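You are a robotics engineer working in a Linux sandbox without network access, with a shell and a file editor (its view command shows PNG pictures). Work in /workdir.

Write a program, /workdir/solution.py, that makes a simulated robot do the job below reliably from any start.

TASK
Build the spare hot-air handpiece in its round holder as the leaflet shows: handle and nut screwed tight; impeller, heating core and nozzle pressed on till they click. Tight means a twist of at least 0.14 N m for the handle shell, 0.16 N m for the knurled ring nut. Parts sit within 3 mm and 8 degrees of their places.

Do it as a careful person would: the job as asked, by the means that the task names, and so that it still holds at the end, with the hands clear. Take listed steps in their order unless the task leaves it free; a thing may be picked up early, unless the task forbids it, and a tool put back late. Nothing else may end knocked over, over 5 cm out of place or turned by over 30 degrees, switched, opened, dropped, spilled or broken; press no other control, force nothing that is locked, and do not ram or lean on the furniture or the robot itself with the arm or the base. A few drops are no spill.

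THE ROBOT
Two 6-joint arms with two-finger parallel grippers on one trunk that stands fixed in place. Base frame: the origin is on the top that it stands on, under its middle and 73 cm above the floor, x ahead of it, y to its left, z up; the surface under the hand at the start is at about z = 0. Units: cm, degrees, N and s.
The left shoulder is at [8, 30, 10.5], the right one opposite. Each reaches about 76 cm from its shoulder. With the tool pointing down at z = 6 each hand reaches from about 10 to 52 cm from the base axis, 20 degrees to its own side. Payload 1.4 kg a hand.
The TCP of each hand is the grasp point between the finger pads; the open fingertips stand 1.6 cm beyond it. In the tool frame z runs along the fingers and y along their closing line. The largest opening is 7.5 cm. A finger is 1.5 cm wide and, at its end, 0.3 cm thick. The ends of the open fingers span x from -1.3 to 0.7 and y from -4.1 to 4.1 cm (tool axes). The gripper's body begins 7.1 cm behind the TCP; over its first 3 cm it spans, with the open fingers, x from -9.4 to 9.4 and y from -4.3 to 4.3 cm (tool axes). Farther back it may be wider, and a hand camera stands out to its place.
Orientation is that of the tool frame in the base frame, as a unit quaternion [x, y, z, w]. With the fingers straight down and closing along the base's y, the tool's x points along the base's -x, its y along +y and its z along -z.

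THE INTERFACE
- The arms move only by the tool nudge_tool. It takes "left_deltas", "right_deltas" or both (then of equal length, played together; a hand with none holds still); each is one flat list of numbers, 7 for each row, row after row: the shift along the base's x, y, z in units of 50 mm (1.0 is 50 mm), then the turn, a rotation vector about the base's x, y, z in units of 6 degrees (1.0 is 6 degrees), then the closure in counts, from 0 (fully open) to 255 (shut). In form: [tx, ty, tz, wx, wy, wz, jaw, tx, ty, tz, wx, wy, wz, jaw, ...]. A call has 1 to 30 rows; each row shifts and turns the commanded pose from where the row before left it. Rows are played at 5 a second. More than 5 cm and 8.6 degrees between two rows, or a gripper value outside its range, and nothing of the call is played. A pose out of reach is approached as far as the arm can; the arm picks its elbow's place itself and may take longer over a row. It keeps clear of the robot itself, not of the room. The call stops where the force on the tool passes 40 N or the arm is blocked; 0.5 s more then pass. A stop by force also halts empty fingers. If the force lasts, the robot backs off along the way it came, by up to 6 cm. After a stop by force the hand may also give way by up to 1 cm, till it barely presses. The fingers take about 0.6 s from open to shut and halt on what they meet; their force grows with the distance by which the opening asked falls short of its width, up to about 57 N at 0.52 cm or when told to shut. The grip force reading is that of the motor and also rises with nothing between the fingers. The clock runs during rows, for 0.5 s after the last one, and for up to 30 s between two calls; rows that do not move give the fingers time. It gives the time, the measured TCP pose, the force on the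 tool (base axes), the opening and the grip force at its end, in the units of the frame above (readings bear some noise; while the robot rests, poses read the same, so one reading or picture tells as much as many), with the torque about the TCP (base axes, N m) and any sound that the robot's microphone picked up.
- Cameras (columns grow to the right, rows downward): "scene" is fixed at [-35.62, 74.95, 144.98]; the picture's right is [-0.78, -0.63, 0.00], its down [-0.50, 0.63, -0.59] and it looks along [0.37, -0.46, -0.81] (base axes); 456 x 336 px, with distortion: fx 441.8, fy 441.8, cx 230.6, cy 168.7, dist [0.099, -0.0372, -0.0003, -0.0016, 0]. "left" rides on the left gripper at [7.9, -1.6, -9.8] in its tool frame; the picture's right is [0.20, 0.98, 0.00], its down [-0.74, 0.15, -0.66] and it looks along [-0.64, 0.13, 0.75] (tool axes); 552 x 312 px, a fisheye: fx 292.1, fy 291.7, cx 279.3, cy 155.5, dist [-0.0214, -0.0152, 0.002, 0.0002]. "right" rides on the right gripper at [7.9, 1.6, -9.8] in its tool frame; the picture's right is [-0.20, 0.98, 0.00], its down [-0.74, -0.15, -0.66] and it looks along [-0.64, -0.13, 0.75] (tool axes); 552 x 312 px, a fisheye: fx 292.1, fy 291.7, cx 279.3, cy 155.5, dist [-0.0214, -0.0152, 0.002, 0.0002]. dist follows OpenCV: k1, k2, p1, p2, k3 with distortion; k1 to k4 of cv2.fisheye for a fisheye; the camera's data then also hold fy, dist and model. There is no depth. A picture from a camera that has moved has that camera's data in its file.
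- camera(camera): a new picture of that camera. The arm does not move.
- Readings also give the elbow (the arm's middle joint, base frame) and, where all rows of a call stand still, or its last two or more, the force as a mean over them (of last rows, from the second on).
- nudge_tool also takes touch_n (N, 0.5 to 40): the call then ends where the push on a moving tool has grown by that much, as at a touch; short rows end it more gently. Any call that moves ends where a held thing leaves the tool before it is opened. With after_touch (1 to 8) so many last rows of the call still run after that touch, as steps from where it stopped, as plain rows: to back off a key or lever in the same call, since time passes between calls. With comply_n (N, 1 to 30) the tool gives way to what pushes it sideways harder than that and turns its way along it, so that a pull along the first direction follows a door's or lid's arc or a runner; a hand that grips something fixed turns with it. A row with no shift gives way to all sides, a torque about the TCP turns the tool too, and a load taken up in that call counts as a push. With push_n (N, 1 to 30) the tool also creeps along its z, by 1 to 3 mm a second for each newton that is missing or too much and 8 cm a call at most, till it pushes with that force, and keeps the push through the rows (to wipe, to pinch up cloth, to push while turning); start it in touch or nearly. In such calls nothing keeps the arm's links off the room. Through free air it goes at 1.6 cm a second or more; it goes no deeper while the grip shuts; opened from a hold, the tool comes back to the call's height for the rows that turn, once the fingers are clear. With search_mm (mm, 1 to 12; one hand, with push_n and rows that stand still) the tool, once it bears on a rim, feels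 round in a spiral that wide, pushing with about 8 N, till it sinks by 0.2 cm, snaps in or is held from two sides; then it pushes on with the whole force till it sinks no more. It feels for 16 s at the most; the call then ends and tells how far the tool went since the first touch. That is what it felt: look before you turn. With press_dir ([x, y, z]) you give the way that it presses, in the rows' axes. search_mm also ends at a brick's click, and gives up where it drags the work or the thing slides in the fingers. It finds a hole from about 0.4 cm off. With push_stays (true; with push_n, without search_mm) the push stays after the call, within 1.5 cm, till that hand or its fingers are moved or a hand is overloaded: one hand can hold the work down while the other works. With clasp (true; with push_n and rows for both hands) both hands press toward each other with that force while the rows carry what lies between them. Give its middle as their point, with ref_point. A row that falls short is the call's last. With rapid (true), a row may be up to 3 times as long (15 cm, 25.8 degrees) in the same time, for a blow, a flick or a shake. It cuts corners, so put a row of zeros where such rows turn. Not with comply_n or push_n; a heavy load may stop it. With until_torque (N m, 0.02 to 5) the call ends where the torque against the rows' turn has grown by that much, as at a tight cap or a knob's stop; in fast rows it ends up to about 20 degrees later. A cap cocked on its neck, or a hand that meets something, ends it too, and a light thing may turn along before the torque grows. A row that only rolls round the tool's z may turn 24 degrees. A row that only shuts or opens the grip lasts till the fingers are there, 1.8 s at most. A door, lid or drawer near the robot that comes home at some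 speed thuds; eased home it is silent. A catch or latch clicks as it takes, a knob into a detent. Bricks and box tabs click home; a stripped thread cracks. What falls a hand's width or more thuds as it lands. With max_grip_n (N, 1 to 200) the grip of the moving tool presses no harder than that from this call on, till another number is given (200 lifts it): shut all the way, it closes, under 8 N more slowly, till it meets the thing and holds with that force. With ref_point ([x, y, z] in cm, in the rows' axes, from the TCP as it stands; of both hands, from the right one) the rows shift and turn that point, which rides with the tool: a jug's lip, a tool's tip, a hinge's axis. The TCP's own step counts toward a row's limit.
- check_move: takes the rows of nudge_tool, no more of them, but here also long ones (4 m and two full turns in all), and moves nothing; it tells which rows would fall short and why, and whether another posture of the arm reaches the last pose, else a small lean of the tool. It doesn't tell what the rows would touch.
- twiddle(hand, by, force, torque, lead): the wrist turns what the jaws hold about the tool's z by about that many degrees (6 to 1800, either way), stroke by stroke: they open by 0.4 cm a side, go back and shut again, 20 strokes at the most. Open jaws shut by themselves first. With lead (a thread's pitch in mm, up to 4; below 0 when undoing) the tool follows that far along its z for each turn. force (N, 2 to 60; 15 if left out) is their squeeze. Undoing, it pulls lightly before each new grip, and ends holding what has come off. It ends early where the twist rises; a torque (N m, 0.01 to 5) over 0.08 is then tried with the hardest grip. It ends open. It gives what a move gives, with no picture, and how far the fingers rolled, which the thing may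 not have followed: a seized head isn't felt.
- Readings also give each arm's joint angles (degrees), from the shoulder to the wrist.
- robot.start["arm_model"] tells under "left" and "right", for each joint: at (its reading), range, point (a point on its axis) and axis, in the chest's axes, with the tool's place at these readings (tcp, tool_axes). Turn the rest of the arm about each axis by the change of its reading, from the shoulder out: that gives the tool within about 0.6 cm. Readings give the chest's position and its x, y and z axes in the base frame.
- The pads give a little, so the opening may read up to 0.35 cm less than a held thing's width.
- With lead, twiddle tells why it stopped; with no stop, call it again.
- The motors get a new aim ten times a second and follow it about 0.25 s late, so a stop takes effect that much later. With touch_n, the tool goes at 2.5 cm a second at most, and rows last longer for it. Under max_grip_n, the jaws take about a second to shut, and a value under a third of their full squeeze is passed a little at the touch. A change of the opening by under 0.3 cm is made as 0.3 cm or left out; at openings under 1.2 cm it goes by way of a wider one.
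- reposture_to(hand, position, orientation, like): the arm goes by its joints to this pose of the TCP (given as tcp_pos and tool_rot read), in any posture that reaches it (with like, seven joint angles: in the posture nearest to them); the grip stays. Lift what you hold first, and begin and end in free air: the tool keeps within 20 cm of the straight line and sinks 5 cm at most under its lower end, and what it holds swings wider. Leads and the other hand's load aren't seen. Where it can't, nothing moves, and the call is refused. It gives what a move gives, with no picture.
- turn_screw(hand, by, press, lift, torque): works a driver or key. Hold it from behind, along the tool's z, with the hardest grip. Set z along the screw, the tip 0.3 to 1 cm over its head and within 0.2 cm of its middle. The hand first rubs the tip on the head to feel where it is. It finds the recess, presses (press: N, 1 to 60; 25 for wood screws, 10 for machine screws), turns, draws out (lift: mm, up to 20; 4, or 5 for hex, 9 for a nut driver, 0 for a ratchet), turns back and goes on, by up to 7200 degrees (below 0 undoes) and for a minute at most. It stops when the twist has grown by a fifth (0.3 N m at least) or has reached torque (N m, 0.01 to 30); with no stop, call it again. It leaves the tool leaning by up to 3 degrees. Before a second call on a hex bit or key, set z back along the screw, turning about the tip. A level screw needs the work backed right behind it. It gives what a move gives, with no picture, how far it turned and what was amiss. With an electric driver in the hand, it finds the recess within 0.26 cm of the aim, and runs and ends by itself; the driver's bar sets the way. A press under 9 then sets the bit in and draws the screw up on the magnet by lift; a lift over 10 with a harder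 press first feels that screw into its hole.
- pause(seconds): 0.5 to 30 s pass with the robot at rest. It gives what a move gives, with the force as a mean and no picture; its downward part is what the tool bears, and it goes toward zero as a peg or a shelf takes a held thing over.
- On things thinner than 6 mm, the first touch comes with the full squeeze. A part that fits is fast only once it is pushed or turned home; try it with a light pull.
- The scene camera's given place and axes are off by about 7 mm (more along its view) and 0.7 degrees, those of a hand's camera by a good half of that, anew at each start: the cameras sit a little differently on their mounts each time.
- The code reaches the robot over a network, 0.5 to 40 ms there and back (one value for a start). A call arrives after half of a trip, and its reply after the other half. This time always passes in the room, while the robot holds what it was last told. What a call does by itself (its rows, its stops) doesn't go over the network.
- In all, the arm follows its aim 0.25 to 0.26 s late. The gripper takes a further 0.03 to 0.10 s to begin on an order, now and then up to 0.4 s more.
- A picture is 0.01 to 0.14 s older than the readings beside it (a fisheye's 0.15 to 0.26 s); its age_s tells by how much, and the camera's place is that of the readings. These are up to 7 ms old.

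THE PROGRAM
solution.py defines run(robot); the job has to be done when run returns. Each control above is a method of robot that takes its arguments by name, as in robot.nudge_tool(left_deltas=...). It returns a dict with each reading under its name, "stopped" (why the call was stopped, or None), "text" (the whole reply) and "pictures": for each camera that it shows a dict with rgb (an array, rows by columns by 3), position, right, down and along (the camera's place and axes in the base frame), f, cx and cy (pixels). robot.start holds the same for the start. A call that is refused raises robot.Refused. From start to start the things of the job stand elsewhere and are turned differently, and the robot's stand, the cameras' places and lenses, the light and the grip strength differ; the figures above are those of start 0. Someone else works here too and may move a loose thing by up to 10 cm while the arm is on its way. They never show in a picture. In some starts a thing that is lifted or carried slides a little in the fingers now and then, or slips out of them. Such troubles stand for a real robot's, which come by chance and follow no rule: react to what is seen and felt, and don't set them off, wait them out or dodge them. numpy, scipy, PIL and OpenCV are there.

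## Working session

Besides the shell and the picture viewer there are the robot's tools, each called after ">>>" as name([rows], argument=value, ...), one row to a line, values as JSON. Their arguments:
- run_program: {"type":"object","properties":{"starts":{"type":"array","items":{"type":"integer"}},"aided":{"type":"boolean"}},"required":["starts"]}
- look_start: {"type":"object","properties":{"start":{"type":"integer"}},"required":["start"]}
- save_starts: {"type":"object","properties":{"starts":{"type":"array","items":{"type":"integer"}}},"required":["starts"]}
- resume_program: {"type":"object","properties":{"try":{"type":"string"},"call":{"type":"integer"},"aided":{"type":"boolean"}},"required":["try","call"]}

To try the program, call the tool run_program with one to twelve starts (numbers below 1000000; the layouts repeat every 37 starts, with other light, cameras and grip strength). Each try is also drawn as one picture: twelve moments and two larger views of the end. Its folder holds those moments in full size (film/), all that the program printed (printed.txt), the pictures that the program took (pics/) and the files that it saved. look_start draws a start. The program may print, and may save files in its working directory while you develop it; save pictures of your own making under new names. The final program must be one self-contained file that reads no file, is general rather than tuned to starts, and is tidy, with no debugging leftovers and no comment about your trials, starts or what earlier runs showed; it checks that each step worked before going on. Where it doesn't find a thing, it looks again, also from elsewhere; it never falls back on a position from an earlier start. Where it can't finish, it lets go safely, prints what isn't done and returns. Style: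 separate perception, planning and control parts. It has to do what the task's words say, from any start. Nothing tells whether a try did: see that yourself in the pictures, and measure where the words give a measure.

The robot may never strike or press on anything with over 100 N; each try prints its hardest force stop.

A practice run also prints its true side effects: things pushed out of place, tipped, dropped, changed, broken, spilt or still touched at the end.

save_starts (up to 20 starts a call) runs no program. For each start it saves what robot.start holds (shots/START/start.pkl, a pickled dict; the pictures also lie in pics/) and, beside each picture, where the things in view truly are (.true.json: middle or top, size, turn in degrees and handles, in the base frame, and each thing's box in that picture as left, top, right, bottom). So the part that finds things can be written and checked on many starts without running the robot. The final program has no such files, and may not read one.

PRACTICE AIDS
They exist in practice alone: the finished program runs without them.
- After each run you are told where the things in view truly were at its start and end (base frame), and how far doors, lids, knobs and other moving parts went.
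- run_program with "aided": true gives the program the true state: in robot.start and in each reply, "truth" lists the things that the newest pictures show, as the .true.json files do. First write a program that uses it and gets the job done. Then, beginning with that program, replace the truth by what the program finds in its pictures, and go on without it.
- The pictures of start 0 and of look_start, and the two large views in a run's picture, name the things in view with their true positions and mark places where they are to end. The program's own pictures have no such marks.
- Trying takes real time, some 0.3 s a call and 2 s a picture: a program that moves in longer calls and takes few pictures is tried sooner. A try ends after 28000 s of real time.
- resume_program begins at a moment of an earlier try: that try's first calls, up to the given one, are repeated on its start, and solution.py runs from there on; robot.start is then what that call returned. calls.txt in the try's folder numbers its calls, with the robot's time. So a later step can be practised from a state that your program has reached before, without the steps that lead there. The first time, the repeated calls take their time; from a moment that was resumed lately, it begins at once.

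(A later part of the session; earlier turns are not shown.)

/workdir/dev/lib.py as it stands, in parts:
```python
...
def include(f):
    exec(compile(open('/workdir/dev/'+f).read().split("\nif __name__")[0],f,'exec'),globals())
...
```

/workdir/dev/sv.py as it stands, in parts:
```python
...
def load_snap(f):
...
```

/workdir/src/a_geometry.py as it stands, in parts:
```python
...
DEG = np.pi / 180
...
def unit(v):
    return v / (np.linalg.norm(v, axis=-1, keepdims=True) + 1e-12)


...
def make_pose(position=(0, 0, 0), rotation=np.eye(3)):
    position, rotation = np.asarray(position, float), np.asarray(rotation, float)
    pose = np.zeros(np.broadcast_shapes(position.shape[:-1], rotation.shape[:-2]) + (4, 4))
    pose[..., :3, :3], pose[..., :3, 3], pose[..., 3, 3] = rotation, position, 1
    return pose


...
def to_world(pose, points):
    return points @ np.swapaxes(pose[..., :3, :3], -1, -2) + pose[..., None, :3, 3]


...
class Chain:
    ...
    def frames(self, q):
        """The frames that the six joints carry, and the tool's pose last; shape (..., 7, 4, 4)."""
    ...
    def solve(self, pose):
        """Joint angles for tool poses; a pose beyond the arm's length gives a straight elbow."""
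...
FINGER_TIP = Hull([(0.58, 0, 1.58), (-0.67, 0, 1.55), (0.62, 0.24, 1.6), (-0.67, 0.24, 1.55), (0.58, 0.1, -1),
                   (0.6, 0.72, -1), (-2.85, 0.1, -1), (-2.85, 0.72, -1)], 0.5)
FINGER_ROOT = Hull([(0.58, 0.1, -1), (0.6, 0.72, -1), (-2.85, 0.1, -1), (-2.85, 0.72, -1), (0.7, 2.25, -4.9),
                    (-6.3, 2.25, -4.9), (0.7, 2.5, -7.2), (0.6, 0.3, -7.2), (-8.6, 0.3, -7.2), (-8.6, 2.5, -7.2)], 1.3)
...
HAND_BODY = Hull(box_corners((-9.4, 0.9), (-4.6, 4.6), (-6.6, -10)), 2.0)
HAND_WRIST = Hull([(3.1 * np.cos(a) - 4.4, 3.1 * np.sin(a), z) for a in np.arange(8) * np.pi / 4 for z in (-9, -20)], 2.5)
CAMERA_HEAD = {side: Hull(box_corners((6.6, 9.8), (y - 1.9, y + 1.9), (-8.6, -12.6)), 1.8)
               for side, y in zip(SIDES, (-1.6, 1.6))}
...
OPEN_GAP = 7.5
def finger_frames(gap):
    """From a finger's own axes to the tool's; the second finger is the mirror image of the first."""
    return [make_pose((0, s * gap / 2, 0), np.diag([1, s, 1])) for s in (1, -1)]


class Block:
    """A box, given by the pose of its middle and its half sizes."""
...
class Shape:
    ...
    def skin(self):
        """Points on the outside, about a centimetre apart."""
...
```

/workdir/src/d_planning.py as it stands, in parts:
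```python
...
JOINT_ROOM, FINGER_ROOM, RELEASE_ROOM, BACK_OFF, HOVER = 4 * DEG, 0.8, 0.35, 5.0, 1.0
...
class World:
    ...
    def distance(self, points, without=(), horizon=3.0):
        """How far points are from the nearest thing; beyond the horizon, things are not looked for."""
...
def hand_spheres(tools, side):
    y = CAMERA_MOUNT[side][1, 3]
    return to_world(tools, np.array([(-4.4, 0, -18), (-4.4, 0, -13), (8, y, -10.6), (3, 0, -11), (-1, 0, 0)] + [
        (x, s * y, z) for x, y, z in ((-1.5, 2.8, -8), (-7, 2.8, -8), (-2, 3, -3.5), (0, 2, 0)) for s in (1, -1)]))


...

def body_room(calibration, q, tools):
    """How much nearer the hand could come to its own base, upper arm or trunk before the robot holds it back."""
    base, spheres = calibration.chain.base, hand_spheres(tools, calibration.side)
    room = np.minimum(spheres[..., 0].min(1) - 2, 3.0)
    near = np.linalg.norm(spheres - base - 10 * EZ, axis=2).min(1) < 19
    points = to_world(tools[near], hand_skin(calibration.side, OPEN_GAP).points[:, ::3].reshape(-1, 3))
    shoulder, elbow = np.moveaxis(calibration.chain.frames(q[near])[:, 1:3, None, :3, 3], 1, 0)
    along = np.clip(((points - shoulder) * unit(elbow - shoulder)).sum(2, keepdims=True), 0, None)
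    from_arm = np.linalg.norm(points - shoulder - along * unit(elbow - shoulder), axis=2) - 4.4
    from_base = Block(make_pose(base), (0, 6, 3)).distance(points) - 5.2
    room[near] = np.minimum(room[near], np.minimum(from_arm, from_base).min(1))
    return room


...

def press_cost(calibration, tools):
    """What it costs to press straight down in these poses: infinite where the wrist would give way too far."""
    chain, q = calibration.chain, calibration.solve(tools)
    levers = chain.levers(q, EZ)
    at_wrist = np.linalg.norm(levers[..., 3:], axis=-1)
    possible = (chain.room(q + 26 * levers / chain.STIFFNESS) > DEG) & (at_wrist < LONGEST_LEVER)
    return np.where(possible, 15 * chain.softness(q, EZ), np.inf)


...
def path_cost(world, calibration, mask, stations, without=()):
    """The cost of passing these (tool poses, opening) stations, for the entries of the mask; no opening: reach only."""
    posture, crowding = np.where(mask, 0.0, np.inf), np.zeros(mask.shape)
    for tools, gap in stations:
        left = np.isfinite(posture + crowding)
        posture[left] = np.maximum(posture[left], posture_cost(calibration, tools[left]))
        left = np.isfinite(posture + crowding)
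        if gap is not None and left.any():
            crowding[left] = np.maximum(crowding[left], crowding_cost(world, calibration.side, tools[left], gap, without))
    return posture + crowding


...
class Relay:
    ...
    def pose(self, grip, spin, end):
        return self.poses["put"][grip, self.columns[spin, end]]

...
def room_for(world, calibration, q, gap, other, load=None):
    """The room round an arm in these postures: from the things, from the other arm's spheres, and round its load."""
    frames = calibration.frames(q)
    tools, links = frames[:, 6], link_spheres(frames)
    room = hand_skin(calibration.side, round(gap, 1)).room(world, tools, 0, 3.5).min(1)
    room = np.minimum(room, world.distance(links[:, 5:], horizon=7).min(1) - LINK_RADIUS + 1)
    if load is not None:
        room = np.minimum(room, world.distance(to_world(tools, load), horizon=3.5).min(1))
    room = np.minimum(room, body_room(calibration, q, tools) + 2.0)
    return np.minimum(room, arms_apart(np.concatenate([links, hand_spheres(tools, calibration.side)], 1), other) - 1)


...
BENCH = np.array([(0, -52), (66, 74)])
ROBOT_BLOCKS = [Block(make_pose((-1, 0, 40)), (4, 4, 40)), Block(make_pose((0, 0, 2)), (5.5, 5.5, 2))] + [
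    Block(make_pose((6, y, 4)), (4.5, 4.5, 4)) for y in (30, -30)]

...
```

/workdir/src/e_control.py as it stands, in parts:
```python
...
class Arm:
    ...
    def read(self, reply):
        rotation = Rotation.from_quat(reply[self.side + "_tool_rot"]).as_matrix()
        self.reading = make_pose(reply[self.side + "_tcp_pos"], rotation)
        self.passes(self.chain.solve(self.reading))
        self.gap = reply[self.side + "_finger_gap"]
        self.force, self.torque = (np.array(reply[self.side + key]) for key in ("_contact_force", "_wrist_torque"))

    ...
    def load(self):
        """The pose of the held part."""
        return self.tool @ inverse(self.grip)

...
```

```bash
cd /workdir; cat src/c_search.py
```

```text
def features_of(picture):
    """Distinctive spots, spread over the whole picture: their pixels and their descriptions."""
    grey = cv2.cvtColor((255 * (picture.rgb / 255) ** 0.6).astype(np.uint8), cv2.COLOR_RGB2GRAY)
    spots, codes = cv2.SIFT_create(contrastThreshold=0.003, edgeThreshold=7).detectAndCompute(grey, None)
    pixels, strength = np.array([spot.pt for spot in spots]), np.array([spot.response * spot.size for spot in spots])
    cell = (pixels // 40) @ (1, 100)
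    keep = (((cell[:, None] == cell) & (strength[:, None] < strength)).sum(1) < 10) & (picture.sample(pixels, picture.clear) > 0.9)
    return pixels[keep], np.sqrt(codes[keep] / codes[keep].sum(1, keepdims=True))


def crossings(eyes, rays):
    """For pairs of rays: where they come nearest, their miss there as an angle, and how well they fix that point."""
    normal, base = np.cross(rays[..., 0, :], rays[..., 1, :]), eyes[..., 1, :] - eyes[..., 0, :]
    sine = np.linalg.norm(normal, axis=-1) + 1e-6
    depths = (np.cross(base[..., None, :], rays[..., ::-1, :]) * normal[..., None, :]).sum(-1) / sine[..., None] ** 2
    miss = (base * normal).sum(-1) / sine / np.maximum(depths.mean(-1), 10)
    return (eyes + depths[..., None] * rays).mean(-2), miss, sine * ((depths > 12) & (depths < 65)).all(-1)


def tie_rays(pictures):
    """Spots that two pictures share: the numbers of both pictures, and both rays in the cameras' axes."""
    features, numbers, rays = [features_of(picture) for picture in pictures], [], []
    for pair in itertools.combinations(range(len(pictures)), 2):
        likeness = features[pair[0]][1] @ features[pair[1]][1].T
        best, (second, first) = likeness.argmax(1), np.partition(likeness, -2, axis=1)[:, -2:].T
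        sure = np.flatnonzero((likeness.argmax(0)[best] == np.arange(len(best))) & (1 - first < 0.55 * (1 - second)))
        rays.append(np.stack([pictures[n].rays(features[n][0][spots]) @ pictures[n].pose[:3, :3]
                              for n, spots in zip(pair, (sure, best[sure]))], 1))
        numbers += [pair] * len(sure)
    return np.array(numbers), np.vstack(rays)


def calibrate_roughly(pictures):
    """A first calibration of both arms: rays to the same spot have to meet, and most of the low spots lie on the bench."""
    calibrations = list(dict.fromkeys(picture.calibration for picture in pictures))
    for calibration in calibrations:
        find_camera_seat([picture for picture in pictures if picture.calibration is calibration])
    numbers, rays = tie_rays(pictures)
    usual, spread = np.tile(Calibration.USUAL[:11], 2), np.tile(Calibration.SPREAD[:11], 2)

    def meet(deviations, chosen=slice(None)):
        for calibration, values in zip(calibrations, np.split(usual + deviations * spread, 2)):
            calibration.values[:11] = values
        for picture in pictures:
            picture.refresh()
        cameras = np.array([picture.pose for picture in pictures])[numbers[chosen]]
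        return crossings(cameras[..., :3, 3], (cameras[..., :3, :3] @ rays[chosen, ..., None])[..., 0])

    def residuals(deviations, chosen, on_bench, width):
        points, miss, sine = meet(deviations, chosen)
        return np.r_[np.arctan(miss / width), on_bench * np.arctan(points[:, 2] / (40 * width)), 2 * deviations]

    deviations = np.zeros(len(usual))
    for width in np.array([5, 2, 1, 0.5, 0.3]) * DEG:
        points, miss, sine = meet(deviations)
        chosen = (np.abs(miss) < 3 * width) & (sine > 0.2) & (points[:, 2] > -1 - 200 * width)
        on_bench = sine * (np.abs(points[:, 2]) < 0.4 + 70 * width) * (width < 1.5 * DEG)
        deviations = least_squares(residuals, deviations, max_nfev=6, args=(chosen, on_bench[chosen], width)).x
    meet(deviations)


class Chart:
    """A piece of the bench in level layers, each with the level edges (as doubled angles) that the pictures agree on."""

    CELL, LAYER, LAYERS = 0.2, 0.4, 34

    def __init__(self, pictures, low, high):
        self.low, size = np.array(low, float), np.ceil(np.subtract(high, low) / self.CELL).astype(int)
        layers = np.zeros((self.LAYERS, size[1], size[0], 3), np.float32)
        for picture in pictures:
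            height, below = picture.eye[2], picture.eye[:2]
            flat, pitch = self.laid_flat(picture)
            for layer, level in zip(layers, np.arange(0, height - 8, self.LAYER)):
                stretch = height / (height - level) / pitch
                offset = (self.low - below) * stretch + (len(flat) - 1) / 2
                layer += cv2.warpAffine(flat, np.c_[np.eye(2) * stretch * self.CELL, offset], tuple(size),
                                        flags=cv2.INTER_LINEAR | cv2.WARP_INVERSE_MAP)
        self.layers = [[layer[..., i] / (layer[..., 2] + 0.25) for i in (0, 1)] for layer in layers]

    @staticmethod
    def laid_flat(picture, reach=1.5, count=75, zoom=8):
        """The picture's edges as if it showed the bench alone, times a weight, and that weight; and the size of a pixel."""
        height = picture.eye[2]
        ticks = (np.arange(count) - (count - 1) / 2) * 2 * reach / count
        offsets = np.dstack(np.meshgrid(ticks, ticks) + (-np.ones((count, count)),))
        pixels = cv2.resize(picture.project(picture.eye + offsets * height), None, fx=zoom, fy=zoom)
        nearness = cv2.resize(np.minimum(30 / height / np.linalg.norm(offsets, axis=2), 1.2) ** 3, None, fx=zoom, fy=zoom)
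        weight = (picture.sample(pixels, picture.clear) * nearness)[..., None].astype(np.float32)
        return np.dstack([edge_field(picture.sample(pixels), 1.0) * weight, weight]), 2 * reach * height / count / zoom

    def response(self, points, tangents):
        """For each place on the chart, how well edges through these points lie on its edges when they are moved there."""
        total = np.zeros_like(self.layers[0][0])
        rows, columns = total.shape
        cells = np.round(points / (self.CELL, self.CELL, self.LAYER)).astype(int)
        for (dx, dy, level), angle in zip(cells, -double_angle(unit(tangents[:, :2])).astype(np.float32) / len(points)):
            target = total[max(-dy, 0):max(rows - dy, 0), max(-dx, 0):max(columns - dx, 0)][:rows - abs(dy), :columns - abs(dx)]
            for layer, share in zip(self.layers[min(max(level, 0), self.LAYERS - 1)], angle):
                target += layer[max(dy, 0):, max(dx, 0):][:target.shape[0], :target.shape[1]] * share
        return total

    def peaks(self, poses, points, tangents, count):
        """The best places for edges (in a thing's own frame) in any of these poses: the responses and the moved poses."""
        responses = np.array([self.response(to_world(pose, points), tangents @ pose[:3, :3].T) for pose in poses])
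        best = responses.max(0)
        rows, columns = np.nonzero((best >= cv2.dilate(best, np.ones((9, 9)))) & (best > 0.03))
        order = np.argsort(-best[rows, columns])[:count]
        rows, columns = rows[order], columns[order]
        places = np.c_[np.c_[columns, rows] * self.CELL + self.low, 0 * rows]
        return best[rows, columns], make_pose(places) @ poses[responses[:, rows, columns].argmax(0)]


@functools.lru_cache(None)
def template_of(name, tilt):
    """A part at rest in all headings that differ, and points and tangents on the level edges that show from above."""
    shape, pose = SHAPES[name], resting(name, tilt)
    eyes = to_local(pose, 30 * EZ + 12 * heading(np.arange(5) * 0.4 * np.pi))
    points, tangents = (np.vstack(column) for column in zip(*[shape.outline(eye, 0.3) for eye in eyes]))
    level = np.flatnonzero(np.abs(tangents @ pose[2, :3]) < 0.5)
    level = level[(np.arange(90 if name == "holder" else 48) * 0.618034 % 1 * len(level)).astype(int)]
    headings = np.arange(0, 360, 10 if shape.height < 9 else 6) if np.sin(tilt) > 0.1 else range(0, 90, 5) if name == "holder" else [0]
    return make_pose(rotation=about(2, np.array(headings) * DEG)) @ pose, points[level], tangents[level]


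def colours_at(pictures, points, others=()):
    """For sets of points, their colour in the pictures: log brightness, and the logs of red and blue against green."""
    total, weights = 0, 1e-6
    for picture in pictures:
        pixels = picture.project(points)
        weight = picture.sample(pixels, picture.clear) * np.linalg.norm(points - picture.eye, axis=2).clip(25) ** -3 * 3e4
        for other in others:
            hidden = other.shape.hides(to_local(other.pose, picture.eye), to_local(other.pose, points.reshape(-1, 3)))
            weight = weight * np.where(hidden, 0.01, 1).reshape(weight.shape)
        total = total + (np.log(picture.sample(pixels) + 8) * weight[..., None]).sum(1)
        weights = weights + weight.sum(1, keepdims=True)
    return total / weights @ np.array([[1 / 3, 1, 0], [1 / 3, -1, -1], [1 / 3, 0, 1]])


COLOURS = {"holder": (5.0, 0.03, -0.02), "drum": (3.5, 0.1, -0.1), "motor": (4.75, 0.11, -0.16), "damper": (4.5, 0.23, -1.15),
           "impeller": (5.0, 0.04, -0.08), "handle": (3.85, 0.05, -0.05), "sleeve": (4.0, -0.37, 0.39),
           "trim": (4.25, 0.88, -0.21), "core": (5.15, 0.06, -0.12), "mica": (4.05, 0.29, -0.51),
           "barrel": (4.35, 0.15, -0.25), "insulator": (4.5, 0.32, -0.49), "nut": (3.85, 0.07, -0.11),
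           "guard": (4.4, 0.11, -0.17), "nozzle": (4.2, 0.27, -0.73)}
STUB_HUE, STUB_HIDDEN = (0.63, -0.67), 0.3


def off_colour(pictures, name, points, others=()):
    """A penalty for each set of points: nothing where the pictures show the thing's colour, up to 1 where they do not."""
    colour = np.array(COLOURS[name])
    spread = (0.3, 0.12, 0.12) + 0.15 * np.abs(colour) * (0, 1, 1)
    squares = (((colours_at(pictures, points, others) - colour) / spread) ** 2).sum(1)
    return squares / (squares + 16)


def rests_of(name):
    """The tilts at which a part can rest on the bench, each with a penalty if it only comes to lie so by a fall."""
    if name == "holder":
        return [(0, 0)]
    rests = [(0, 0), (lying_tilt(name), 0 if name in ("handle", "core", "nozzle") else 0.12)]
    return rests + [(np.pi, 0.12)] * (name in ("drum", "motor", "impeller", "barrel", "nut"))


def on_bench(body, doubt=1.0):
    """Lets a body move as far as its rest on the bench allows; doubt is how far off its place may be."""
    spin, body.doubt = 5 * DEG if body.shape.block is not None else 1e-3, doubt
    if abs(body.axis[2]) > 0.9:
        return body.expect([doubt, doubt, 0.015], 0.1 * DEG, spin)
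    return body.expect([doubt, doubt, 0.03], np.array([0.5, 0.5, 10]) * DEG, spin, pivot=body.middle)


def proposals(pictures, chart, name, rests, count):
    """The likeliest poses of a part on a chart, by edges and colour: (worth, penalty of that rest, pose), best first."""
    found = []
    for tilt, penalty in rests:
        responses, poses = chart.peaks(*template_of(name, tilt), 60 if tilt == 0 else 150)
        if len(poses):
            worths = responses - penalty - off_colour(pictures, name, to_world(poses, SHAPES[name].bulk[::2]))
            found += [(worth, penalty, pose) for worth, pose in zip(worths, poses)]
    return sorted(found, key=lambda proposal: -proposal[0])[:count]


def turned_right(pictures, body):
    """Gives the holder and the drum their headings: the slot is on the worker's side, and the stub is orange."""
    if body.name == "holder":
        body.pose = min(body.pose @ SPINS[::6], key=lambda pose: pose[0, 0])
    elif body.name == "drum":
        poses = body.pose @ make_pose(rotation=about(2, np.arange(0, 360, 4) * DEG))
        doubts = stub_doubts(pictures, body, poses)
        body.pose = poses[sum(np.roll(doubts, k) / (2 + abs(k)) for k in range(-4, 5)).argmin()]
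    return body


def stub_doubts(pictures, drum, poses):
    """For poses of the drum that differ in their spin: how far the hue at the stub's place is from the stub's."""
    points = to_world(poses, box_corners(np.linspace(3, 4.1, 5), (-0.2, 0.2), STUB_HEIGHT + np.array([-0.2, 0.2])))
    middles, hidden = points.mean(1), True
    for picture in pictures:
        hidden &= (drum.shape.hides(to_local(drum.pose, picture.eye), to_local(drum.pose, middles))
                   | (picture.sample(picture.project(middles), picture.clear) < 0.5))
    off_hue = np.linalg.norm(colours_at(pictures, points, [drum])[:, 1:] - STUB_HUE, axis=1)
    return np.where(hidden, STUB_HIDDEN, np.minimum(off_hue, 0.5)) + (middles[:, 2] < 0.3)


def best_views(pictures, body, count):
    """The pictures that show most of a body, from nearest."""
    points = to_world(body.pose, body.shape.bulk)
    worths = np.array([picture.sample(picture.project(points), picture.clear).mean() ** 2
                       / max(np.linalg.norm(body.middle - picture.eye), 20) for picture in pictures])
    return [pictures[i] for i in np.argsort(-worths)[:count] if worths[i] > 0.002]


def evidence(pictures, body, others=(), by_colour=0.7):
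    """How well the pictures bear a body out, by its outline and its colour: about 0.7 if it is there, under 0.3 if not."""
    outlines = outlines_of(pictures, [body], others)
    shares = [outline.count / outline.possible for outline in outlines]
    if sum(shares) < 0.3:
        return np.nan
    others = [other for other in others if other is not body]
    colour = off_colour(pictures, body.name, to_world(body.pose, body.shape.bulk)[None], others)[0]
    return np.average([outline.support() for outline in outlines], weights=shares) - by_colour * colour


def overlap(a, b):
    return (a.distance(to_world(b.pose, b.shape.bulk * (0.7, 0.7, 1))) < 0.15).mean() > 0.1 or np.linalg.norm(a.middle - b.middle) < 1.5


def find_parts(pictures, names, known, low, high):
    """Searches a piece of the bench for these parts, beside the known bodies. Gives those found, by name."""
    chart, candidates = Chart(pictures, low, high), []
    for name in names:
        for _, penalty, pose in proposals(pictures, chart, name, rests_of(name), 4):
            body = on_bench(turned_right(pictures, Body(name, pose)))
            views = best_views(pictures, body, 6)
            adjust(views, [body], widths=(3, 2, 1.5, 1), play=0, others=known)
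            candidates.append((np.nan_to_num(evidence(views, body, known)) - penalty, body))
    found = {}
    for worth, body in sorted(candidates, key=lambda candidate: -candidate[0]):
        if worth > 0.3 and body.name not in found and not any(overlap(other, body) for other in [*known, *found.values()]):
            found[body.name] = on_bench(body, 0.2)
    return found


def follow_part(pictures, expected, others):
    """Finds a loose part near where it is expected. Gives the part as it is found, and the evidence for it."""
    body, doubt = on_bench(Body(expected.name, expected.pose), expected.doubt), expected.doubt
    turns = about(2, np.array([0] if abs(body.axis[2]) > 0.9 else range(-3, 4)) * 8 * DEG * doubt)
    shifts = box_corners(*[np.linspace(-2.4, 2.4, 19) * doubt] * 2, [0])
    poses = (make_pose(body.middle + shifts[:, None], turns) @ make_pose(-body.middle) @ body.pose).reshape(-1, 4, 4)
    best_pose(pictures, body, poses, 0.015 * np.linalg.norm(poses[:, :3, 3] - body.foot, axis=1) ** 2 / doubt ** 2, others)
    adjust(pictures, [body], widths=(2, 1.5, 1, 1), play=1.5, others=others)
    return on_bench(body, 0.25), evidence(pictures, body, others)


def find_on_stack(pictures, part, stack, heights):
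    """Fits the stack, and on it a part at one of these heights. Gives the evidence for that part."""
    holder, *rest = stack
    for picture in pictures:
        register(picture, stack, [part])
    rises = heights - part.foot[2]
    best_pose(pictures, part, shifted(part.pose, rises[:, None] * part.axis), 0.04 * np.minimum(np.abs(rises), 1), rest)
    part.expect([0.04, 0.04, 0.3], 1 * DEG, 3 * DEG if part.name == "drum" else 1e-3, parent=part.parent)
    adjust(pictures, rest + [part], [holder], (2, 1.5, 1), play=2)
    return evidence(pictures, part, rest, 0.25)


def calibrate_on_landmarks(pictures, low, high):
    """Refines a rough calibration on the upright parts that are plainest to see."""
    chart, landmarks = Chart(pictures, low, high), []
    for name in SHAPES:
        landmarks += [on_bench(turned_right(pictures, Body(name, pose)))
                      for worth, _, pose in proposals(pictures, chart, name, [(0, 0)], 1) if worth > 0.3]
    adjust(pictures, landmarks, widths=(5, 4, 3, 2, 1.5, 1), calibrate=True, play=1.5)
    return landmarks


def find_leaflets(pictures, holder):
    """The leaflets on their stands behind the holder and to its sides: where a sheet's width of paper begins."""
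    xs, ys = holder.foot[0] + np.arange(0, 32, 0.5), holder.foot[1] + np.arange(-85, 60, 0.5)
    colours = colours_at(pictures, box_corners(xs, ys, [0])[:, None]).reshape(len(xs), len(ys), 3)
    white = colours_at(pictures, to_world(holder.pose, box_corners((-2.5, 0, 2.5), (-4.3, 4.3), [PLATE_TOP]))[None])[0]
    paper = np.clip(1.3 - np.linalg.norm((colours - white)[..., 1:], axis=2) / 0.25, 0, 1) * (colours[..., 0] > white[0] - 0.3)
    ticks, headings, responses = np.arange(-25, 25.1, 0.5), np.arange(-18, 18.1, 1.5) * DEG, []
    for rotation in about(2, headings):
        depth, side, _ = (box_corners(ticks, ticks, [0]) @ rotation).T.reshape(3, len(ticks), -1)
        sheet = (depth > 0) & (depth < 2) & (np.abs(side) < LEAFLET_HALF[1])
        round_it = (depth > -1.5) & (depth < 2) & (np.abs(side) < LEAFLET_HALF[1] + 3) & ~sheet
        responses.append(cv2.filter2D(paper, -1, sheet / sheet.sum() - round_it / round_it.sum()))
    best, leaflets = np.max(responses, 0), []
    while best.max() > 0.4:
        i, j = np.unravel_index(best.argmax(), best.shape)
        rotation = about(2, headings[np.array(responses)[:, i, j].argmax()]) @ about(1, LEAFLET_LEAN)
        leaflets.append(Block(make_pose((xs[i], ys[j], 0), rotation) @ make_pose(LEAFLET_HALF * (1, 0, 1)), LEAFLET_HALF + (0.5, 1.2, 0.5)))
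        best[:, np.abs(ys - ys[j]) < 38] = 0
    return leaflets


def find_trays(chart):
    """The scrap tray, if it is on the chart: the one thing of the neighbour's that stands among the parts."""
    corners = box_corners((-1, 1), (-1, 1), [2])[[0, 1, 3, 2]] * TRAY_HALF
    sides, share = np.roll(corners, -1, 0) - corners, np.linspace(0.15, 0.85, 12)[:, None, None]
    responses, poses = chart.peaks(make_pose(rotation=about(2, np.arange(0, 180, 5) * DEG)), np.vstack(corners + share * sides),
                                   np.tile(sides, (len(share), 1)), 1)
    return [Block(shifted(pose, TRAY_HALF * EZ), TRAY_HALF + 0.2) for pose in poses[responses > 0.4]]
```

```bash
cd /workdir; cat dev/sc4.py dev/sc6.py dev/t14.py dev/t15.py dev/lib.py dev/strokes.py dev/t.py; ls runs | tail -30; ls /tmp/sc4.pkl
```

```text
exec(open('/workdir/dev/lib.py').read())
import re
D=[]
for f in ('runs/032_start1/cm.pkl','runs/032_start7/cm.pkl'):
    out,model=pickle.load(open(f,'rb')); ch={s:Chain(model[s],np.array([0,0,10.5])) for s in SIDES}
    for s,gap,Q,txt,oq in out:
        if txt.startswith('every'): D.append((s,gap,Q[-1],0,ch[s])); continue
        m=re.search(r'\(row (\d+): the arm would meet the robot.s body; short by ([\d.]+) cm and ([\d.]+)',txt)
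        if not m: continue
        r=int(m.group(1))
        if r<=len(Q)-17 or float(m.group(3))>0.5: continue
        step=12/17; sh=min(float(m.group(2))/step,1)
        D.append((s,gap,Q[r-1]+(Q[r-2]-Q[r-1])*sh,1,ch[s]))
print(len(D),sum(d[3] for d in D),ch['left'].base,ch['left'].links)
pickle.dump([(s,g,q,b,c.frames(q)) for s,g,q,b,c in D],open('/tmp/sc4.pkl','wb'))
cal={s:Calibration(ch[s],s) for s in SIDES}
for s,sg in zip(SIDES,(1,-1)):
    Q=np.array([d[2] for d in D if d[0]==s]); b=np.array([d[3] for d in D if d[0]==s])==1; T=ch[s].tool(Q); y=T[:,1,3]*sg
    r=body_room(cal[s],Q,T)
    for nm,m in (('own',y>15),('mid',abs(y)<15),('other',y<-15)):
        print(s,nm,(m&b).sum(),(m&~b).sum(),'boundary',np.percentile(r[m&b],[2,10,50,90,98]) if (m&b).any() else '','ok',np.percentile(r[m&~b],[0,2,10,50]))
    m=b&(abs(y)<15); print(T[m][:12,:3,3])
exec(open('/workdir/dev/lib.py').read())
D=pickle.load(open('/tmp/sc4.pkl','rb')); b=np.array([d[3] for d in D])==1
def pts(s,g):
    P=[to_world(f,h.skin) for f in finger_frames(g) for h in (FINGER_TIP,)]; R=[to_world(f,FINGER_ROOT.skin) for f in finger_frames(g)]
    return [np.vstack(P)[::4],np.vstack(R)[::2],HAND_BODY.skin,HAND_WRIST.skin,CAMERA_HEAD[s].skin,CAMERA_STALK.skin]
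K=np.concatenate([[i]*len(p) for i,p in enumerate(pts('left',3.5))]); print(len(K))
X=np.array([to_world(fr[6],np.vstack(pts(s,g))[:len(K)])*(1,1 if s=='left' else -1,1) for s,g,q,_,fr in D]).astype('f4')
FR=np.array([fr for *_,fr in D]); sg=np.array([1 if d[0]=='left' else -1 for d in D])
U=np.array([to_local(fr[1],x*(1,k,1)) for fr,x,k in zip(FR,X,sg)]).astype('f4'); S=np.array([to_local(fr[0],x*(1,k,1)) for fr,x,k in zip(FR,X,sg)]).astype('f4')
def box(P,c,h):
    d=np.abs(P-np.float32(c))-np.float32(np.abs(h)); return np.sqrt((np.maximum(d,0)**2).sum(-1))+np.minimum(d.max(-1),0)
Y=X.copy(); Y[...,1]=abs(Y[...,1])
def parts(p):
    off=np.float32(np.r_[p[0:2],0,p[2:5]])[K]
    d=[box(Y,(p[5],30,0),(p[6],p[7],p[8]))-p[9], box(S,(p[10],0,0),(p[11],p[12],p[13]))-p[14], box(U,(p[15],0,13),(p[16],p[17],13))-p[18], box(X,(p[19],0,0),(4,p[20],p[21]))-p[22], box(Y,(p[23],30,0),(p[24],p[25],p[26]))-p[27]]
    return np.array([(x-off).min(1) for x in d]),d,off
def res(p):
    m=parts(p)[0].min(0); return np.r_[np.where(b,m,np.minimum(m,0)),0.05*(p-p0)]
p0=np.r_[0,0,0,0,0, 5,2,8,0.5,2, 1,1,2,11,3, 0,0.5,0.5,3.5, -2,4,30,2, 5,2,2,5,3.]
p=pickle.load(open('/tmp/sc5.pkl','rb')); M,d,off=parts(p); rest=M[[0,1,2,4]].min(0)
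near=np.hypot(X[...,0],X[...,1]).min(1)<12; Xn=X[near]; bn=b[near]; rn=rest[near]
def res(v):
    m=np.minimum((box(Xn,(v[0],0,0),(v[1],v[2],v[3]))-v[4]-off).min(1),rn); return np.where(bn,m,np.minimum(m,0))
for top in (10,20,40):
    r=least_squares(res,[0,.5,.5,top,3],loss='soft_l1',f_scale=0.3,max_nfev=20,jac=lambda p:np.array([(res(p+0.05*e)-res(p-0.05*e))/0.1 for e in np.eye(len(p))]).T)
    e=res(r.x); print(r.x,r.cost,np.percentile(e[bn&(rn>1.2)],[2,10,50,90,98]),np.percentile(e[~bn],[0,2,10]))
bad=np.flatnonzero(bn&(e>1.5))
for i in bad[:20]: print(e[i].round(1),FR[near][i,6,:3,3]*(1,sg[near][i],1),FR[near][i,6,:3,2],FR[near][i,3,:3,3]*(1,sg[near][i],1))
exec(open('/workdir/dev/lib.py').read()); include('sv.py')
for f,name in (('runs/031_start7/s*_done_core.pkl','mica'),('runs/031_start8/s*_done_drum.pkl','motor')):
    st,cal,pics,W=load_snap(f); b=W.loose[name]; print(name,b.middle, st['truth'][name]['centre'],np.array(cal['left'].chain.ranges if hasattr(cal['left'].chain,'ranges') else 0))
    tools=(b.pose@SPINS@grips_of(name)[0][:,None]).reshape(-1,4,4); tools=tools[(tools[:,2,2]<-0.3)&(abs(tools[:,2,1])<0.3)]
    for side,c in cal.items():
        q=c.solve(tools); room=np.minimum(c.chain.room(q),78*DEG-abs(q[:,4])); ok=room>0
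        print(side,len(tools),'reach',ok.sum(),(room>JOINT_ROOM).sum())
        if ok.any():
            t=tools[ok]; br=body_room(c,q[ok],t); sk=hand_skin(side,round(open_gap(name,0.5),1)); cr=(sk.room(W,t,-9,3*sk.needs,[name])/sk.needs).min(1)
            bo=[posture_cost(c,x) for x in (backed_off(t,5),shifted(t,4*EZ))]
            for i in np.argsort(-np.minimum(np.minimum(br,cr-1),room[ok]/DEG/4))[:8]: print('  z',t[i,:3,2],'x',t[i,:3,0],'room %.0f body %.1f crowd %.1f'%(room[ok][i]/DEG,br[i],cr[i]),bo[0][i].round(1),bo[1][i].round(1),(q[ok][i]/DEG).round())
exec(open('/workdir/dev/lib.py').read()); include('sv.py')
for f in ('runs/031_start1/s0162_setback.pkl',sorted(glob.glob('runs/031_start5/s*_setback.pkl'))[0]):
    st,cal,pics,W=load_snap(f); A=st['arms']; ql,qr=A['left'][7],A['right'][7]; print((ql/DEG).round(),(qr/DEG).round())
    step=STEPS[1]; T=cal['left'].tool(ql); tools=[shifted(T,(h-6.1)*EZ) for h in (2.7,5.8,1.2)]; tools.append(backed_off(tools[2],5))
    sph=np.vstack([arm_spheres(cal['left'],cal['left'].solve(t)) for t in tools]); target=W.built['holder'].at(2.5); eye=(tools[0]@cal['left'].mount)[:3,3]
    G=plan_view(W,cal['right'],qr,7.5,target,sph,FROM_THE_SIDE,[(target-eye)*(1,1,0)],[(tools[0],2.3,'left')])
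    room=lambda q: room_for(W,cal['right'],q,7.5,arm_spheres(cal['left'],ql))
    print(len(G),room(qr[None]))
    for g in G[:8]: print((g/DEG).round(),cal['right'].tool(g)[:3,3],room(g[None]),room(between(qr,g,1.5)).min(),plan_route(room,cal['right'],qr,g) is not None)
import glob, pickle, sys
for _f in sorted(glob.glob('/workdir/src/[a-e]_*.py')): exec(compile(open(_f).read(),_f,'exec'))
np.set_printoptions(precision=2,suppress=True,linewidth=200)
LONG={'drum':'blower drum','motor':'blower motor','damper':'yellow damper ring','impeller':'white impeller','handle':'handle shell','sleeve':'blue grip sleeve','trim':'red trim ring','core':'ceramic heating core','mica':'mica sleeve','barrel':'steel barrel','insulator':'orange insulating ring','nut':'knurled ring nut','guard':'perforated heat guard','nozzle':'brass nozzle'}
SHORT={v:k for k,v in LONG.items()}
def truth_pose(t):
    y,ti=np.radians([t['yaw'],t['tilt']]); c=np.array(t['centre'],float)
    if t['tilt']<45: R=about(2,y-np.pi/2)
    else: R=about(2,y)@about(1,ti)
    if t['name']=='blower drum': c=c-R[:,0]
    return make_pose(c-R[:,2]*t['size'][2]/2,R)
def grid(ims,nc):
    h=max(i.shape[0] for i in ims); w=max(i.shape[1] for i in ims)
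    ims=[np.pad(i,((0,h-i.shape[0]),(0,w-i.shape[1]),(0,0))) for i in ims]
    while len(ims)%nc: ims.append(np.zeros_like(ims[0]))
    return np.vstack([np.hstack(ims[i:i+nc]) for i in range(0,len(ims),nc)])
def draw(pic,bodies,sc=1.5,around=None,size=300,half=None,gamma=0.75,text=None,others=()):
    if around is None: M=np.array([[-sc,0,551*sc],[0,-sc,311*sc]]); wh=(int(552*sc),int(312*sc))
    else:
        uv=pic.project(around); sc=size/2/(half*292/np.linalg.norm(around-pic.eye)); M=np.array([[-sc,0,uv[0]*sc+size/2],[0,-sc,uv[1]*sc+size/2]]); wh=(size,size)
    im=cv2.warpAffine((255*(pic.rgb[...,::-1]/255.)**gamma).astype('u1'),M,wh,flags=cv2.INTER_CUBIC)
    for k,o in enumerate(outlines_of([pic],bodies,others)):
        col=(255,0,255) if o.body is bodies[0] else (255,255,0)
        for u in o.place()[1]: cv2.circle(im,tuple(((M[:,:2]@u+M[:,2])*16).astype(int)),12,col,-1,cv2.LINE_AA,4)
    if text: cv2.putText(im,text,(3,14),0,0.5,(0,255,255),1)
    return im
def include(f):
    exec(compile(open('/workdir/dev/'+f).read().split("\nif __name__")[0],f,'exec'),globals())
def plot(series,w=500,h=220,title='',x=None):
    im=np.full((h,w,3),255,'u1'); S=[np.asarray(s,float) for s in series]
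    lo=min(np.nanmin(s) for s in S); hi=max(np.nanmax(s) for s in S)+1e-9
    cols=[(0,0,220),(0,150,0),(220,0,0),(0,150,200),(150,0,150),(100,100,100)]
    Y=lambda v:h-10-(v-lo)/(hi-lo)*(h-30)
    cv2.line(im,(0,int(Y(0))),(w,int(Y(0))),(200,200,200))
    for s,c in zip(S,cols*3):
        xx=np.arange(len(s)) if x is None else np.asarray(x)
        P=np.c_[5+(xx-xx.min())/(np.ptp(xx)+1e-9)*(w-10),Y(s)]
        cv2.polylines(im,[(P*16).astype('i4')],False,c,1,cv2.LINE_AA,4)
    cv2.putText(im,'%s [%.2f, %.2f]'%(title,lo,hi),(3,13),0,0.45,(0,0,0),1); return im
import re,sys,numpy as np
for f in sys.argv[1:]:
    out=[]
    for l in open(f+'/log.txt'):
        if 'STROKES' in l: out.append('\n'+f[-7:]+' '+l.split('STROKES')[1].strip()+': ')
        elif ' stroke ' in l:
            v=[float(x) for x in re.findall(r'-?\d+\.?\d*',l.split('stroke')[1])]
            out.append('%.2f/%.0f/%.2f '%(v[2],np.hypot(v[3],v[4]),v[7]))
        elif 'left the tool' in l: out.append('LEFT')
        elif 'come tight' in l: out.append('FAIL')
    print(''.join(out))
exec(open('/workdir/dev/lib.py').read()); include('sh1.py')
for f in ('runs/006_start1/dc.pkl','runs/007_start38/dc.pkl'):
  D,cal,pics,B=loadba(f)
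  N=adjust(pics,[],B,widths=(2,1.5,1,1,1),play=6)
  for s in SIDES:
    c=cal[s]; idx=[i for i,d in enumerate(D) if d['side']==s]
    Q=np.array([pics[i].q for i in idx]); sg=np.sign(np.diff(Q,axis=0,prepend=Q[:1]))
    rows={k:[] for k in ('base','back','flex','scale','link','sin')}; y=[]
    for n,i in enumerate(idx):
        p=pics[i]; sl=N.slots[id(p)]; H=N.matrix[np.ix_(sl,sl)]-np.diag((6*Picture.PLAY)**-2.)
        C=np.linalg.inv(H+np.eye(6)*1e-3)+np.diag(np.r_[[.02]*3,[.05*DEG]*3]**2); W=np.linalg.cholesky(np.linalg.inv(C)).T
        J=c.jacobian(p.q,p.eye); F=c.frames(p.q); P=F[:,:3,3]
        ax=np.einsum("ijk,ik->ij",F[:6,:3,:3],Chain.AXES)
        hand=to_world(F[6],np.array([[-3,0,-10.]]))[0]
        masses=[(2,(P[1]+P[2])/2,1.2,1),(3,(P[2]+P[3])/2,1.0,2),(4,P[4],.7,3),(5,hand,.9,5)]
        tq=np.array([sum(m*np.cross(x-P[j],-EZ)@ax[j] for _,x,m,last in masses if j<=last) for j in range(6)])/10
        rows['base'].append(W@J*c.SPREAD); rows['back'].append(W@J[:,:6]*sg[n]*DEG); rows['flex'].append(W@J[:,1:6]*tq[1:]*DEG)
        rows['scale'].append(W@J[:,:6]*p.q*DEG); rows['sin'].append(np.hstack([W@J[:,:6]*np.sin(2*p.q)*DEG,W@J[:,:6]*np.cos(2*p.q)*DEG]))
        rows['link'].append(W@np.vstack([np.array([unit(P[2]-P[1]),unit(P[3]-P[2]),unit(P[4]-P[3]),ax[1],F[0,:3,0]]).T,np.zeros((3,5))]))
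        y.append(W@p.play)
    y=np.concatenate(y); print(f,s,len(idx))
    for ks in (['base'],['base','back'],['base','back','flex'],['base','back','scale'],['base','back','link'],['base','back','flex','scale']):
        A=np.hstack([np.vstack(rows[k]) for k in ks]); x=np.linalg.solve(A.T@A+np.eye(A.shape[1]),A.T@y)
        print('  ',ks[-1],'chi2 %.0f'%((y-A@x)**2).sum(),x[17:] if len(ks)<3 else x[23:])
029_start0
029_start10
029_start12
029_start14
029_start16
029_start2
029_start3
029_start4
029_start5
029_start8
030_start0
030_start1
030_start2
030_start4
030_start5
030_start7
031_start0
031_start1
031_start10
031_start12
031_start14
031_start16
031_start3
031_start4
031_start5
031_start6
031_start7
031_start8
032_start1
032_start7
/tmp/sc4.pkl
```

```bash
cd /workdir; cp -r src /tmp/src_031; python - <<'E'
import re
p='src/d_planning.py'; s=open(p).read()
old=s[s.index('def body_room('):s.index('def press_cost(')]
new='''# The robot keeps its hands out of these rounded boxes: the arms' footings and the trunk.
GUARDED = [(Block(make_pose((x, y, 0)), half), rounding) for y in (30, -30)
           for x, half, rounding in ((6.2, (1.1, 8.4, 4.3), 2.2), (4.8, (1.4, 2.8, 5.8), 3.4))]
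GUARDED.append((Block(make_pose(), (0, 0, 40)), 5.5))
UPPER_ARM_RADIUS, BODY_DOUBT = 4.1, 0.6


@functools.lru_cache(None)
def guarded_hand(side, gap):
    """Points on a hand, and the room that the robot keeps round each of them toward its own body."""
    pieces = [(to_world(frame, points), 0.8) for frame in finger_frames(gap) for points in (FINGER_TIP.corners, FINGER_ROOT.skin[::3])]
    pieces += [(HAND_BODY.skin[::2], 0), (HAND_WRIST.skin[::2], -1.1), (CAMERA_HEAD[side].corners, -0.4)]
    return np.vstack([points for points, _ in pieces]), np.concatenate([np.full(len(points), room) for points, room in pieces])


def body_room(calibration, q, gap):
    """How much nearer the hand could come to the robot's own body before the robot, going by its readings, holds it back."""
    frames, (skin, kept) = calibration.chain.frames(q), guarded_hand(calibration.side, round(gap))
    room = np.full(len(q), 3.0)
    near = hand_spheres(frames[:, 6], calibration.side)[..., 0].min(1) < 20
    points, (shoulder, elbow) = to_world(frames[near, 6], skin), np.moveaxis(frames[near, 1:3, None, :3, 3], 1, 0)
    along = np.clip(((points - shoulder) * unit(elbow - shoulder)).sum(2, keepdims=True), 0, None)
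    apart = np.linalg.norm(points - shoulder - along * unit(elbow - shoulder), axis=2) - UPPER_ARM_RADIUS
    for block, rounding in GUARDED:
        close = (np.abs(points[..., 1] - block.pose[1, 3]) < block.half[1] + rounding + 4) & (points[..., 0] < 14)
        apart[close] = np.minimum(apart[close], block.distance(points[close]) - rounding)
    room[near] = np.minimum((apart - kept).min(1), 3.0)
    return room


def posture_cost(calibration, tools, gap=OPEN_GAP):
    """What it costs to hold these tool poses: infinite out of reach, little with all joints far from their ends."""
    q = calibration.solve(tools)
    room = np.minimum(calibration.chain.room(q), 78 * DEG - np.abs(q[:, 4]))
    near = np.full(len(q), -np.inf)
    near[room > JOINT_ROOM] = body_room(calibration, q[room > JOINT_ROOM], gap)
    cost = (np.maximum(16 * DEG - room, 0) / (8 * DEG)) ** 2 + (q[:, 4] / (50 * DEG)) ** 2 + (q[:, 5] / (140 * DEG)) ** 2
    return np.where(near > -BODY_DOUBT, cost + 2.5 * np.maximum(1.8 - near, 0) ** 2, np.inf)


'''
s=s.replace(old,new)
s=s.replace("posture_cost(calibration, tools[left]))","posture_cost(calibration, tools[left], stations[0][1]))")
s=s.replace("body_room(calibration, q, tools) + 2.0","body_room(calibration, q, gap) + 2.0")
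s=s.replace('''ROBOT_BLOCKS = [Block(make_pose((-1, 0, 40)), (4, 4, 40)), Block(make_pose((0, 0, 2)), (5.5, 5.5, 2))] + [
    Block(make_pose((6, y, 4)), (4.5, 4.5, 4)) for y in (30, -30)]''','''ROBOT_BLOCKS = [Block(make_pose((0, 0, 20)), (3.5, 3.5, 20))] + [
    Block(make_pose((5.5, y, half[2])), half) for y in (30, -30) for half in ((3.5, 10, 0.6), (3.5, 3.5, 4))]''')
open(p,'w').write(s)
E
cat > dev/sc7.py <<'E'
exec(open('/workdir/dev/lib.py').read()); include('sv.py')
import time
D=pickle.load(open('/tmp/sc4.pkl','rb')); b=np.array([d[3] for d in D])==1
st,cal,pics,W=load_snap('runs/031_start7/s*_done_core.pkl')
r=np.array([body_room(cal[s],q[None],g)[0] for s,g,q,_,fr in D])
print(len(guarded_hand('left',4)[0]),b.sum(),np.percentile(r[b],[1,5,25,50,75,95,99]),np.percentile(r[~b],[0,1,2,5,10]))
for i in np.flatnonzero(b&(r>1.5))[:20]: print(D[i][0],D[i][4][6,:3,3],D[i][4][6,:3,2],r[i].round(1))
Q=np.array([d[2] for d in D if d[0]=='left']); t=time.time(); body_room(cal['left'],Q,4); print(len(Q),time.time()-t)
E
export OMP_NUM_THREADS=1 OPENBLAS_NUM_THREADS=1; python dev/sc7.py; sed -i 's/body_room(c,q\[ok\],t)/body_room(c,q[ok],open_gap(name,0.5))/; s/posture_cost(c,x)/posture_cost(c,x,3)/' dev/t14.py; python dev/t14.py
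```

```text
144 1749 [-3.63 -2.21 -0.32  0.11  0.44  0.96  1.45] [-4.52 -3.27 -2.79 -2.05 -0.66]
left [25.4  30.54  6.53] [ 0.36 -0.02 -0.93] 1.6
left [21.6  15.11  8.06] [ 0.82  0.3  -0.49] 1.8
left [26.94 34.35  5.61] [ 0.78 -0.01 -0.63] 1.8
right [ 13.95 -53.12   4.  ] [ 0.23 -0.6  -0.77] 1.5
left [16.63 15.23  9.32] [ 0.58  0.37 -0.73] 2.7
left [10.14 50.68  8.07] [ 0.1   0.53 -0.84] 1.5
left [17.25 16.19  6.59] [ 0.55  0.42 -0.72] 1.9
left [17.2  11.67  4.6 ] [ 0.68  0.03 -0.73] 2.3
left [23.78 24.09 10.23] [ 0.58 -0.62 -0.52] 1.9
right [ 23.06 -36.1    6.5 ] [ 0.5  -0.63 -0.59] 1.7
right [ 19.28 -15.57   6.02] [ 0.67 -0.27 -0.69] 2.1
right [ 24.06 -24.5    5.03] [ 0.27  0.03 -0.96] 1.6
right [ 23.09 -14.14   4.87] [ 0.55  0.44 -0.71] 1.9
right [ 24.71 -29.99   9.98] [ 0.74 -0.31 -0.6 ] 1.6
right [ 14.47 -15.96   5.32] [ 0.44 -0.32 -0.84] 1.8
1231 0.04067254066467285
mica [12.18 28.    2.5 ] [13.4, 28.0, 2.5] 0
left 4080 reach 2531 2391
  z [-0.43 -0.25 -0.87] x [-0.75 -0.43  0.5 ] room 14 body 0.6 crowd 1.6 inf inf [ 14.  -6.  48. -16.  -7.  14.]
  z [-0.3  -0.17 -0.94] x [-0.81 -0.47  0.34] room 22 body 0.5 crowd 1.7 1.6 8.6 [ 12. -15.  55. -24.  -5.  18.]
  z [-0.43 -0.25 -0.87] x [-0.75 -0.43  0.5 ] room 16 body 0.5 crowd 1.6 2.4 12.7 [ 14.  -5.  50. -18.  -7.  14.]
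  z [-0.3  -0.17 -0.94] x [-0.81 -0.47  0.34] room 24 body 0.5 crowd 1.7 1.8 5.0 [ 12. -14.  56. -26.  -5.  18.]
  z [-0.43 -0.25 -0.87] x [-0.75 -0.43  0.5 ] room 19 body 0.5 crowd 1.6 2.2 10.0 [ 14.  -4.  51. -21.  -7.  14.]
  z [-0.43 -0.25 -0.87] x [-0.75 -0.43  0.5 ] room 21 body 0.5 crowd 1.6 2.1 6.6 [ 14.  -3.  52. -23.  -7.  14.]
  z [-0.43 -0.25 -0.87] x [-0.75 -0.43  0.5 ] room 23 body 0.5 crowd 1.6 2.1 3.7 [ 14.  -2.  53. -25.  -7.  14.]
  z [-0.43 -0.25 -0.87] x [-0.75 -0.43  0.5 ] room 26 body 0.5 crowd 1.6 2.3 3.8 [ 14.  -0.  54. -28.  -7.  14.]
right 4080 reach 446 396
  z [-0.61  0.61 -0.5 ] x [ 0.35 -0.35 -0.87] room 24 body 1.5 crowd 0.3 1.4 1.3 [ 70.  48. -24. -61.  54.  43.]
  z [-0.75  0.43 -0.5 ] x [-0.43  0.25  0.87] room 5 body 2.1 crowd 0.1 inf inf [  64.   73.  -57.  -26.   63. -103.]
  z [-0.61  0.61 -0.5 ] x [ 0.35 -0.35 -0.87] room 24 body 1.4 crowd 0.0 1.4 1.3 [ 70.  48. -23. -63.  54.  43.]
  z [-0.54  0.54 -0.64] x [ 0.45 -0.45 -0.77] room 24 body 1.3 crowd -0.1 1.0 1.1 [ 72.  53. -38. -44.  45.  47.]
  z [-0.54  0.54 -0.64] x [ 0.45 -0.45 -0.77] room 25 body 1.3 crowd -0.1 1.0 0.9 [ 72.  53. -37. -46.  45.  47.]
  z [-0.61  0.61 -0.5 ] x [ 0.35 -0.35 -0.87] room 24 body 1.4 crowd -0.2 1.4 1.3 [ 70.  48. -22. -64.  54.  43.]
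  z [-0.54  0.54 -0.64] x [ 0.45 -0.45 -0.77] room 27 body 1.3 crowd -0.2 1.0 0.9 [ 72.  53. -35. -48.  45.  47.]
  z [-0.54  0.54 -0.64] x [ 0.45 -0.45 -0.77] room 28 body 1.2 crowd -0.5 1.0 1.1 [ 72.  53. -34. -49.  45.  47.]
motor [ 3.52 42.81  2.6 ] [4.7, 42.7, 2.6] 0
left 6240 reach 3670 3329
  z [ 0.17 -0.3  -0.94] x [ 0.47 -0.81  0.34] room 19 body 1.9 crowd 3.0 1.0 0.7 [109.   0.  38. -21.  -1.  10.]
  z [ 0.17 -0.3  -0.94] x [ 0.47 -0.81  0.34] room 20 body 1.9 crowd 3.0 0.8 0.5 [109.   1.  39. -22.  -1.  10.]
  z [ 0.25 -0.43 -0.87] x [ 0.43 -0.75  0.5 ] room 21 body 1.8 crowd 3.0 0.6 0.3 [110.  14.  36. -23.  -2.   8.]
  z [ 0.17 -0.3  -0.94] x [ 0.47 -0.81  0.34] room 21 body 1.8 crowd 3.0 0.6 0.3 [109.   1.  39. -23.  -1.  10.]
  z [ 0.25 -0.43 -0.87] x [ 0.43 -0.75  0.5 ] room 20 body 1.8 crowd 3.0 0.8 0.5 [110.  13.  36. -22.  -2.   8.]
  z [ 0.25 -0.43 -0.87] x [ 0.43 -0.75  0.5 ] room 19 body 1.8 crowd 3.0 1.1 0.6 [110.  13.  35. -21.  -2.   8.]
  z [ 0.17 -0.3  -0.94] x [ 0.47 -0.81  0.34] room 22 body 1.8 crowd 3.0 0.4 0.2 [109.   1.  40. -24.  -1.  10.]
  z [ 0.25 -0.43 -0.87] x [ 0.43 -0.75  0.5 ] room 18 body 1.8 crowd 3.0 1.3 0.8 [110.  12.  35. -20.  -2.   8.]
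right 6240 reach 51 51
  z [ 0.24  0.91 -0.34] x [-0.09 -0.33 -0.94] room 12 body -1.4 crowd -2.6 inf 10.4 [ 96.  69. -50. -90. -21.  -9.]
  z [ 0.24  0.91 -0.34] x [-0.09 -0.33 -0.94] room 5 body -1.2 crowd -3.2 inf inf [ 96.  73. -57. -87. -21.  -9.]
  z [ 0.24  0.91 -0.34] x [-0.09 -0.33 -0.94] room 12 body -1.7 crowd -3.2 inf 11.0 [ 96.  69. -50. -91. -21.  -9.]
  z [ 0.24  0.91 -0.34] x [-0.09 -0.33 -0.94] room 6 body -1.4 crowd -3.8 inf inf [ 96.  73. -56. -88. -21.  -9.]
  z [ 0.24  0.91 -0.34] x [-0.09 -0.33 -0.94] room 13 body -2.0 crowd -3.8 inf 11.2 [ 96.  69. -49. -92. -21.  -9.]
  z [ 0.    0.94 -0.34] x [ 0.   -0.34 -0.94] room 19 body -3.1 crowd -4.3 inf inf [ 93.  65. -43. -96.  -3.  -3.]
  z [ 0.    0.94 -0.34] x [ 0.   -0.34 -0.94] room 14 body -3.1 crowd -4.3 inf inf [ 92.  68. -48. -94.  -3.  -3.]
  z [ 0.    0.94 -0.34] x [ 0.   -0.34 -0.94] room 20 body -3.1 crowd -4.3 inf inf [ 93.  66. -42. -96.  -3.  -3.]
```

```bash
cd /workdir; cat >> dev/sc7.py <<'E'
def parts_of(s,g,q):
    fr=cal[s].chain.frames(q); skin,kept=guarded_hand(s,round(g)); P=to_world(fr[6],skin); sh,el=fr[1,:3,3],fr[2,:3,3]
    al=np.clip((P-sh)@unit(el-sh),0,None)[:,None]
    A=[np.linalg.norm(P-sh-al*unit(el-sh),axis=1)-4.1]+[bl.distance(P)-ro for bl,ro in GUARDED]
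    A=np.array(A)-kept; k,i=np.unravel_index(A.argmin(),A.shape); return k,P[i],kept[i],A.min()
import collections
for nm,m in (('ok',~b&(r<-1)),('bd',b&(r<-1))):
    R=[parts_of(*D[i][:3]) for i in np.flatnonzero(m)]; print(nm,m.sum(),collections.Counter((int(k),float(kp)) for k,_,kp,_ in R))
    for k in set(x[0] for x in R): print(k,np.percentile([x[1][2] for x in R if x[0]==k],[0,25,50,75,100]))
E
export OMP_NUM_THREADS=1; python dev/sc7.py | tail -12
```

```text
right [ 14.47 -15.96   5.32] [ 0.44 -0.32 -0.84] 1.8
1231 0.03725743293762207
ok 61 Counter({(5, 0.8): 27, (5, -0.4): 22, (5, 0.0): 6, (3, 0.8): 2, (0, -0.4): 2, (1, -0.4): 1, (5, -1.1): 1})
0 [13.29 14.13 14.96 15.79 16.62]
1 [4.58 4.58 4.58 4.58 4.58]
3 [-0.26  0.22  0.7   1.19  1.67]
5 [ 0.72 10.77 12.43 13.79 18.94]
bd 175 Counter({(5, 0.8): 51, (5, -0.4): 28, (5, 0.0): 27, (0, -0.4): 24, (1, 0.8): 15, (3, 0.8): 13, (5, -1.1): 10, (3, -0.4): 5, (1, -0.4): 2})
0 [14.26 16.19 16.67 17.18 18.93]
1 [0.83 1.5  1.94 5.78 6.15]
3 [0.61 3.65 4.81 5.91 6.09]
5 [-0.67  9.7  11.53 13.96 23.07]
```

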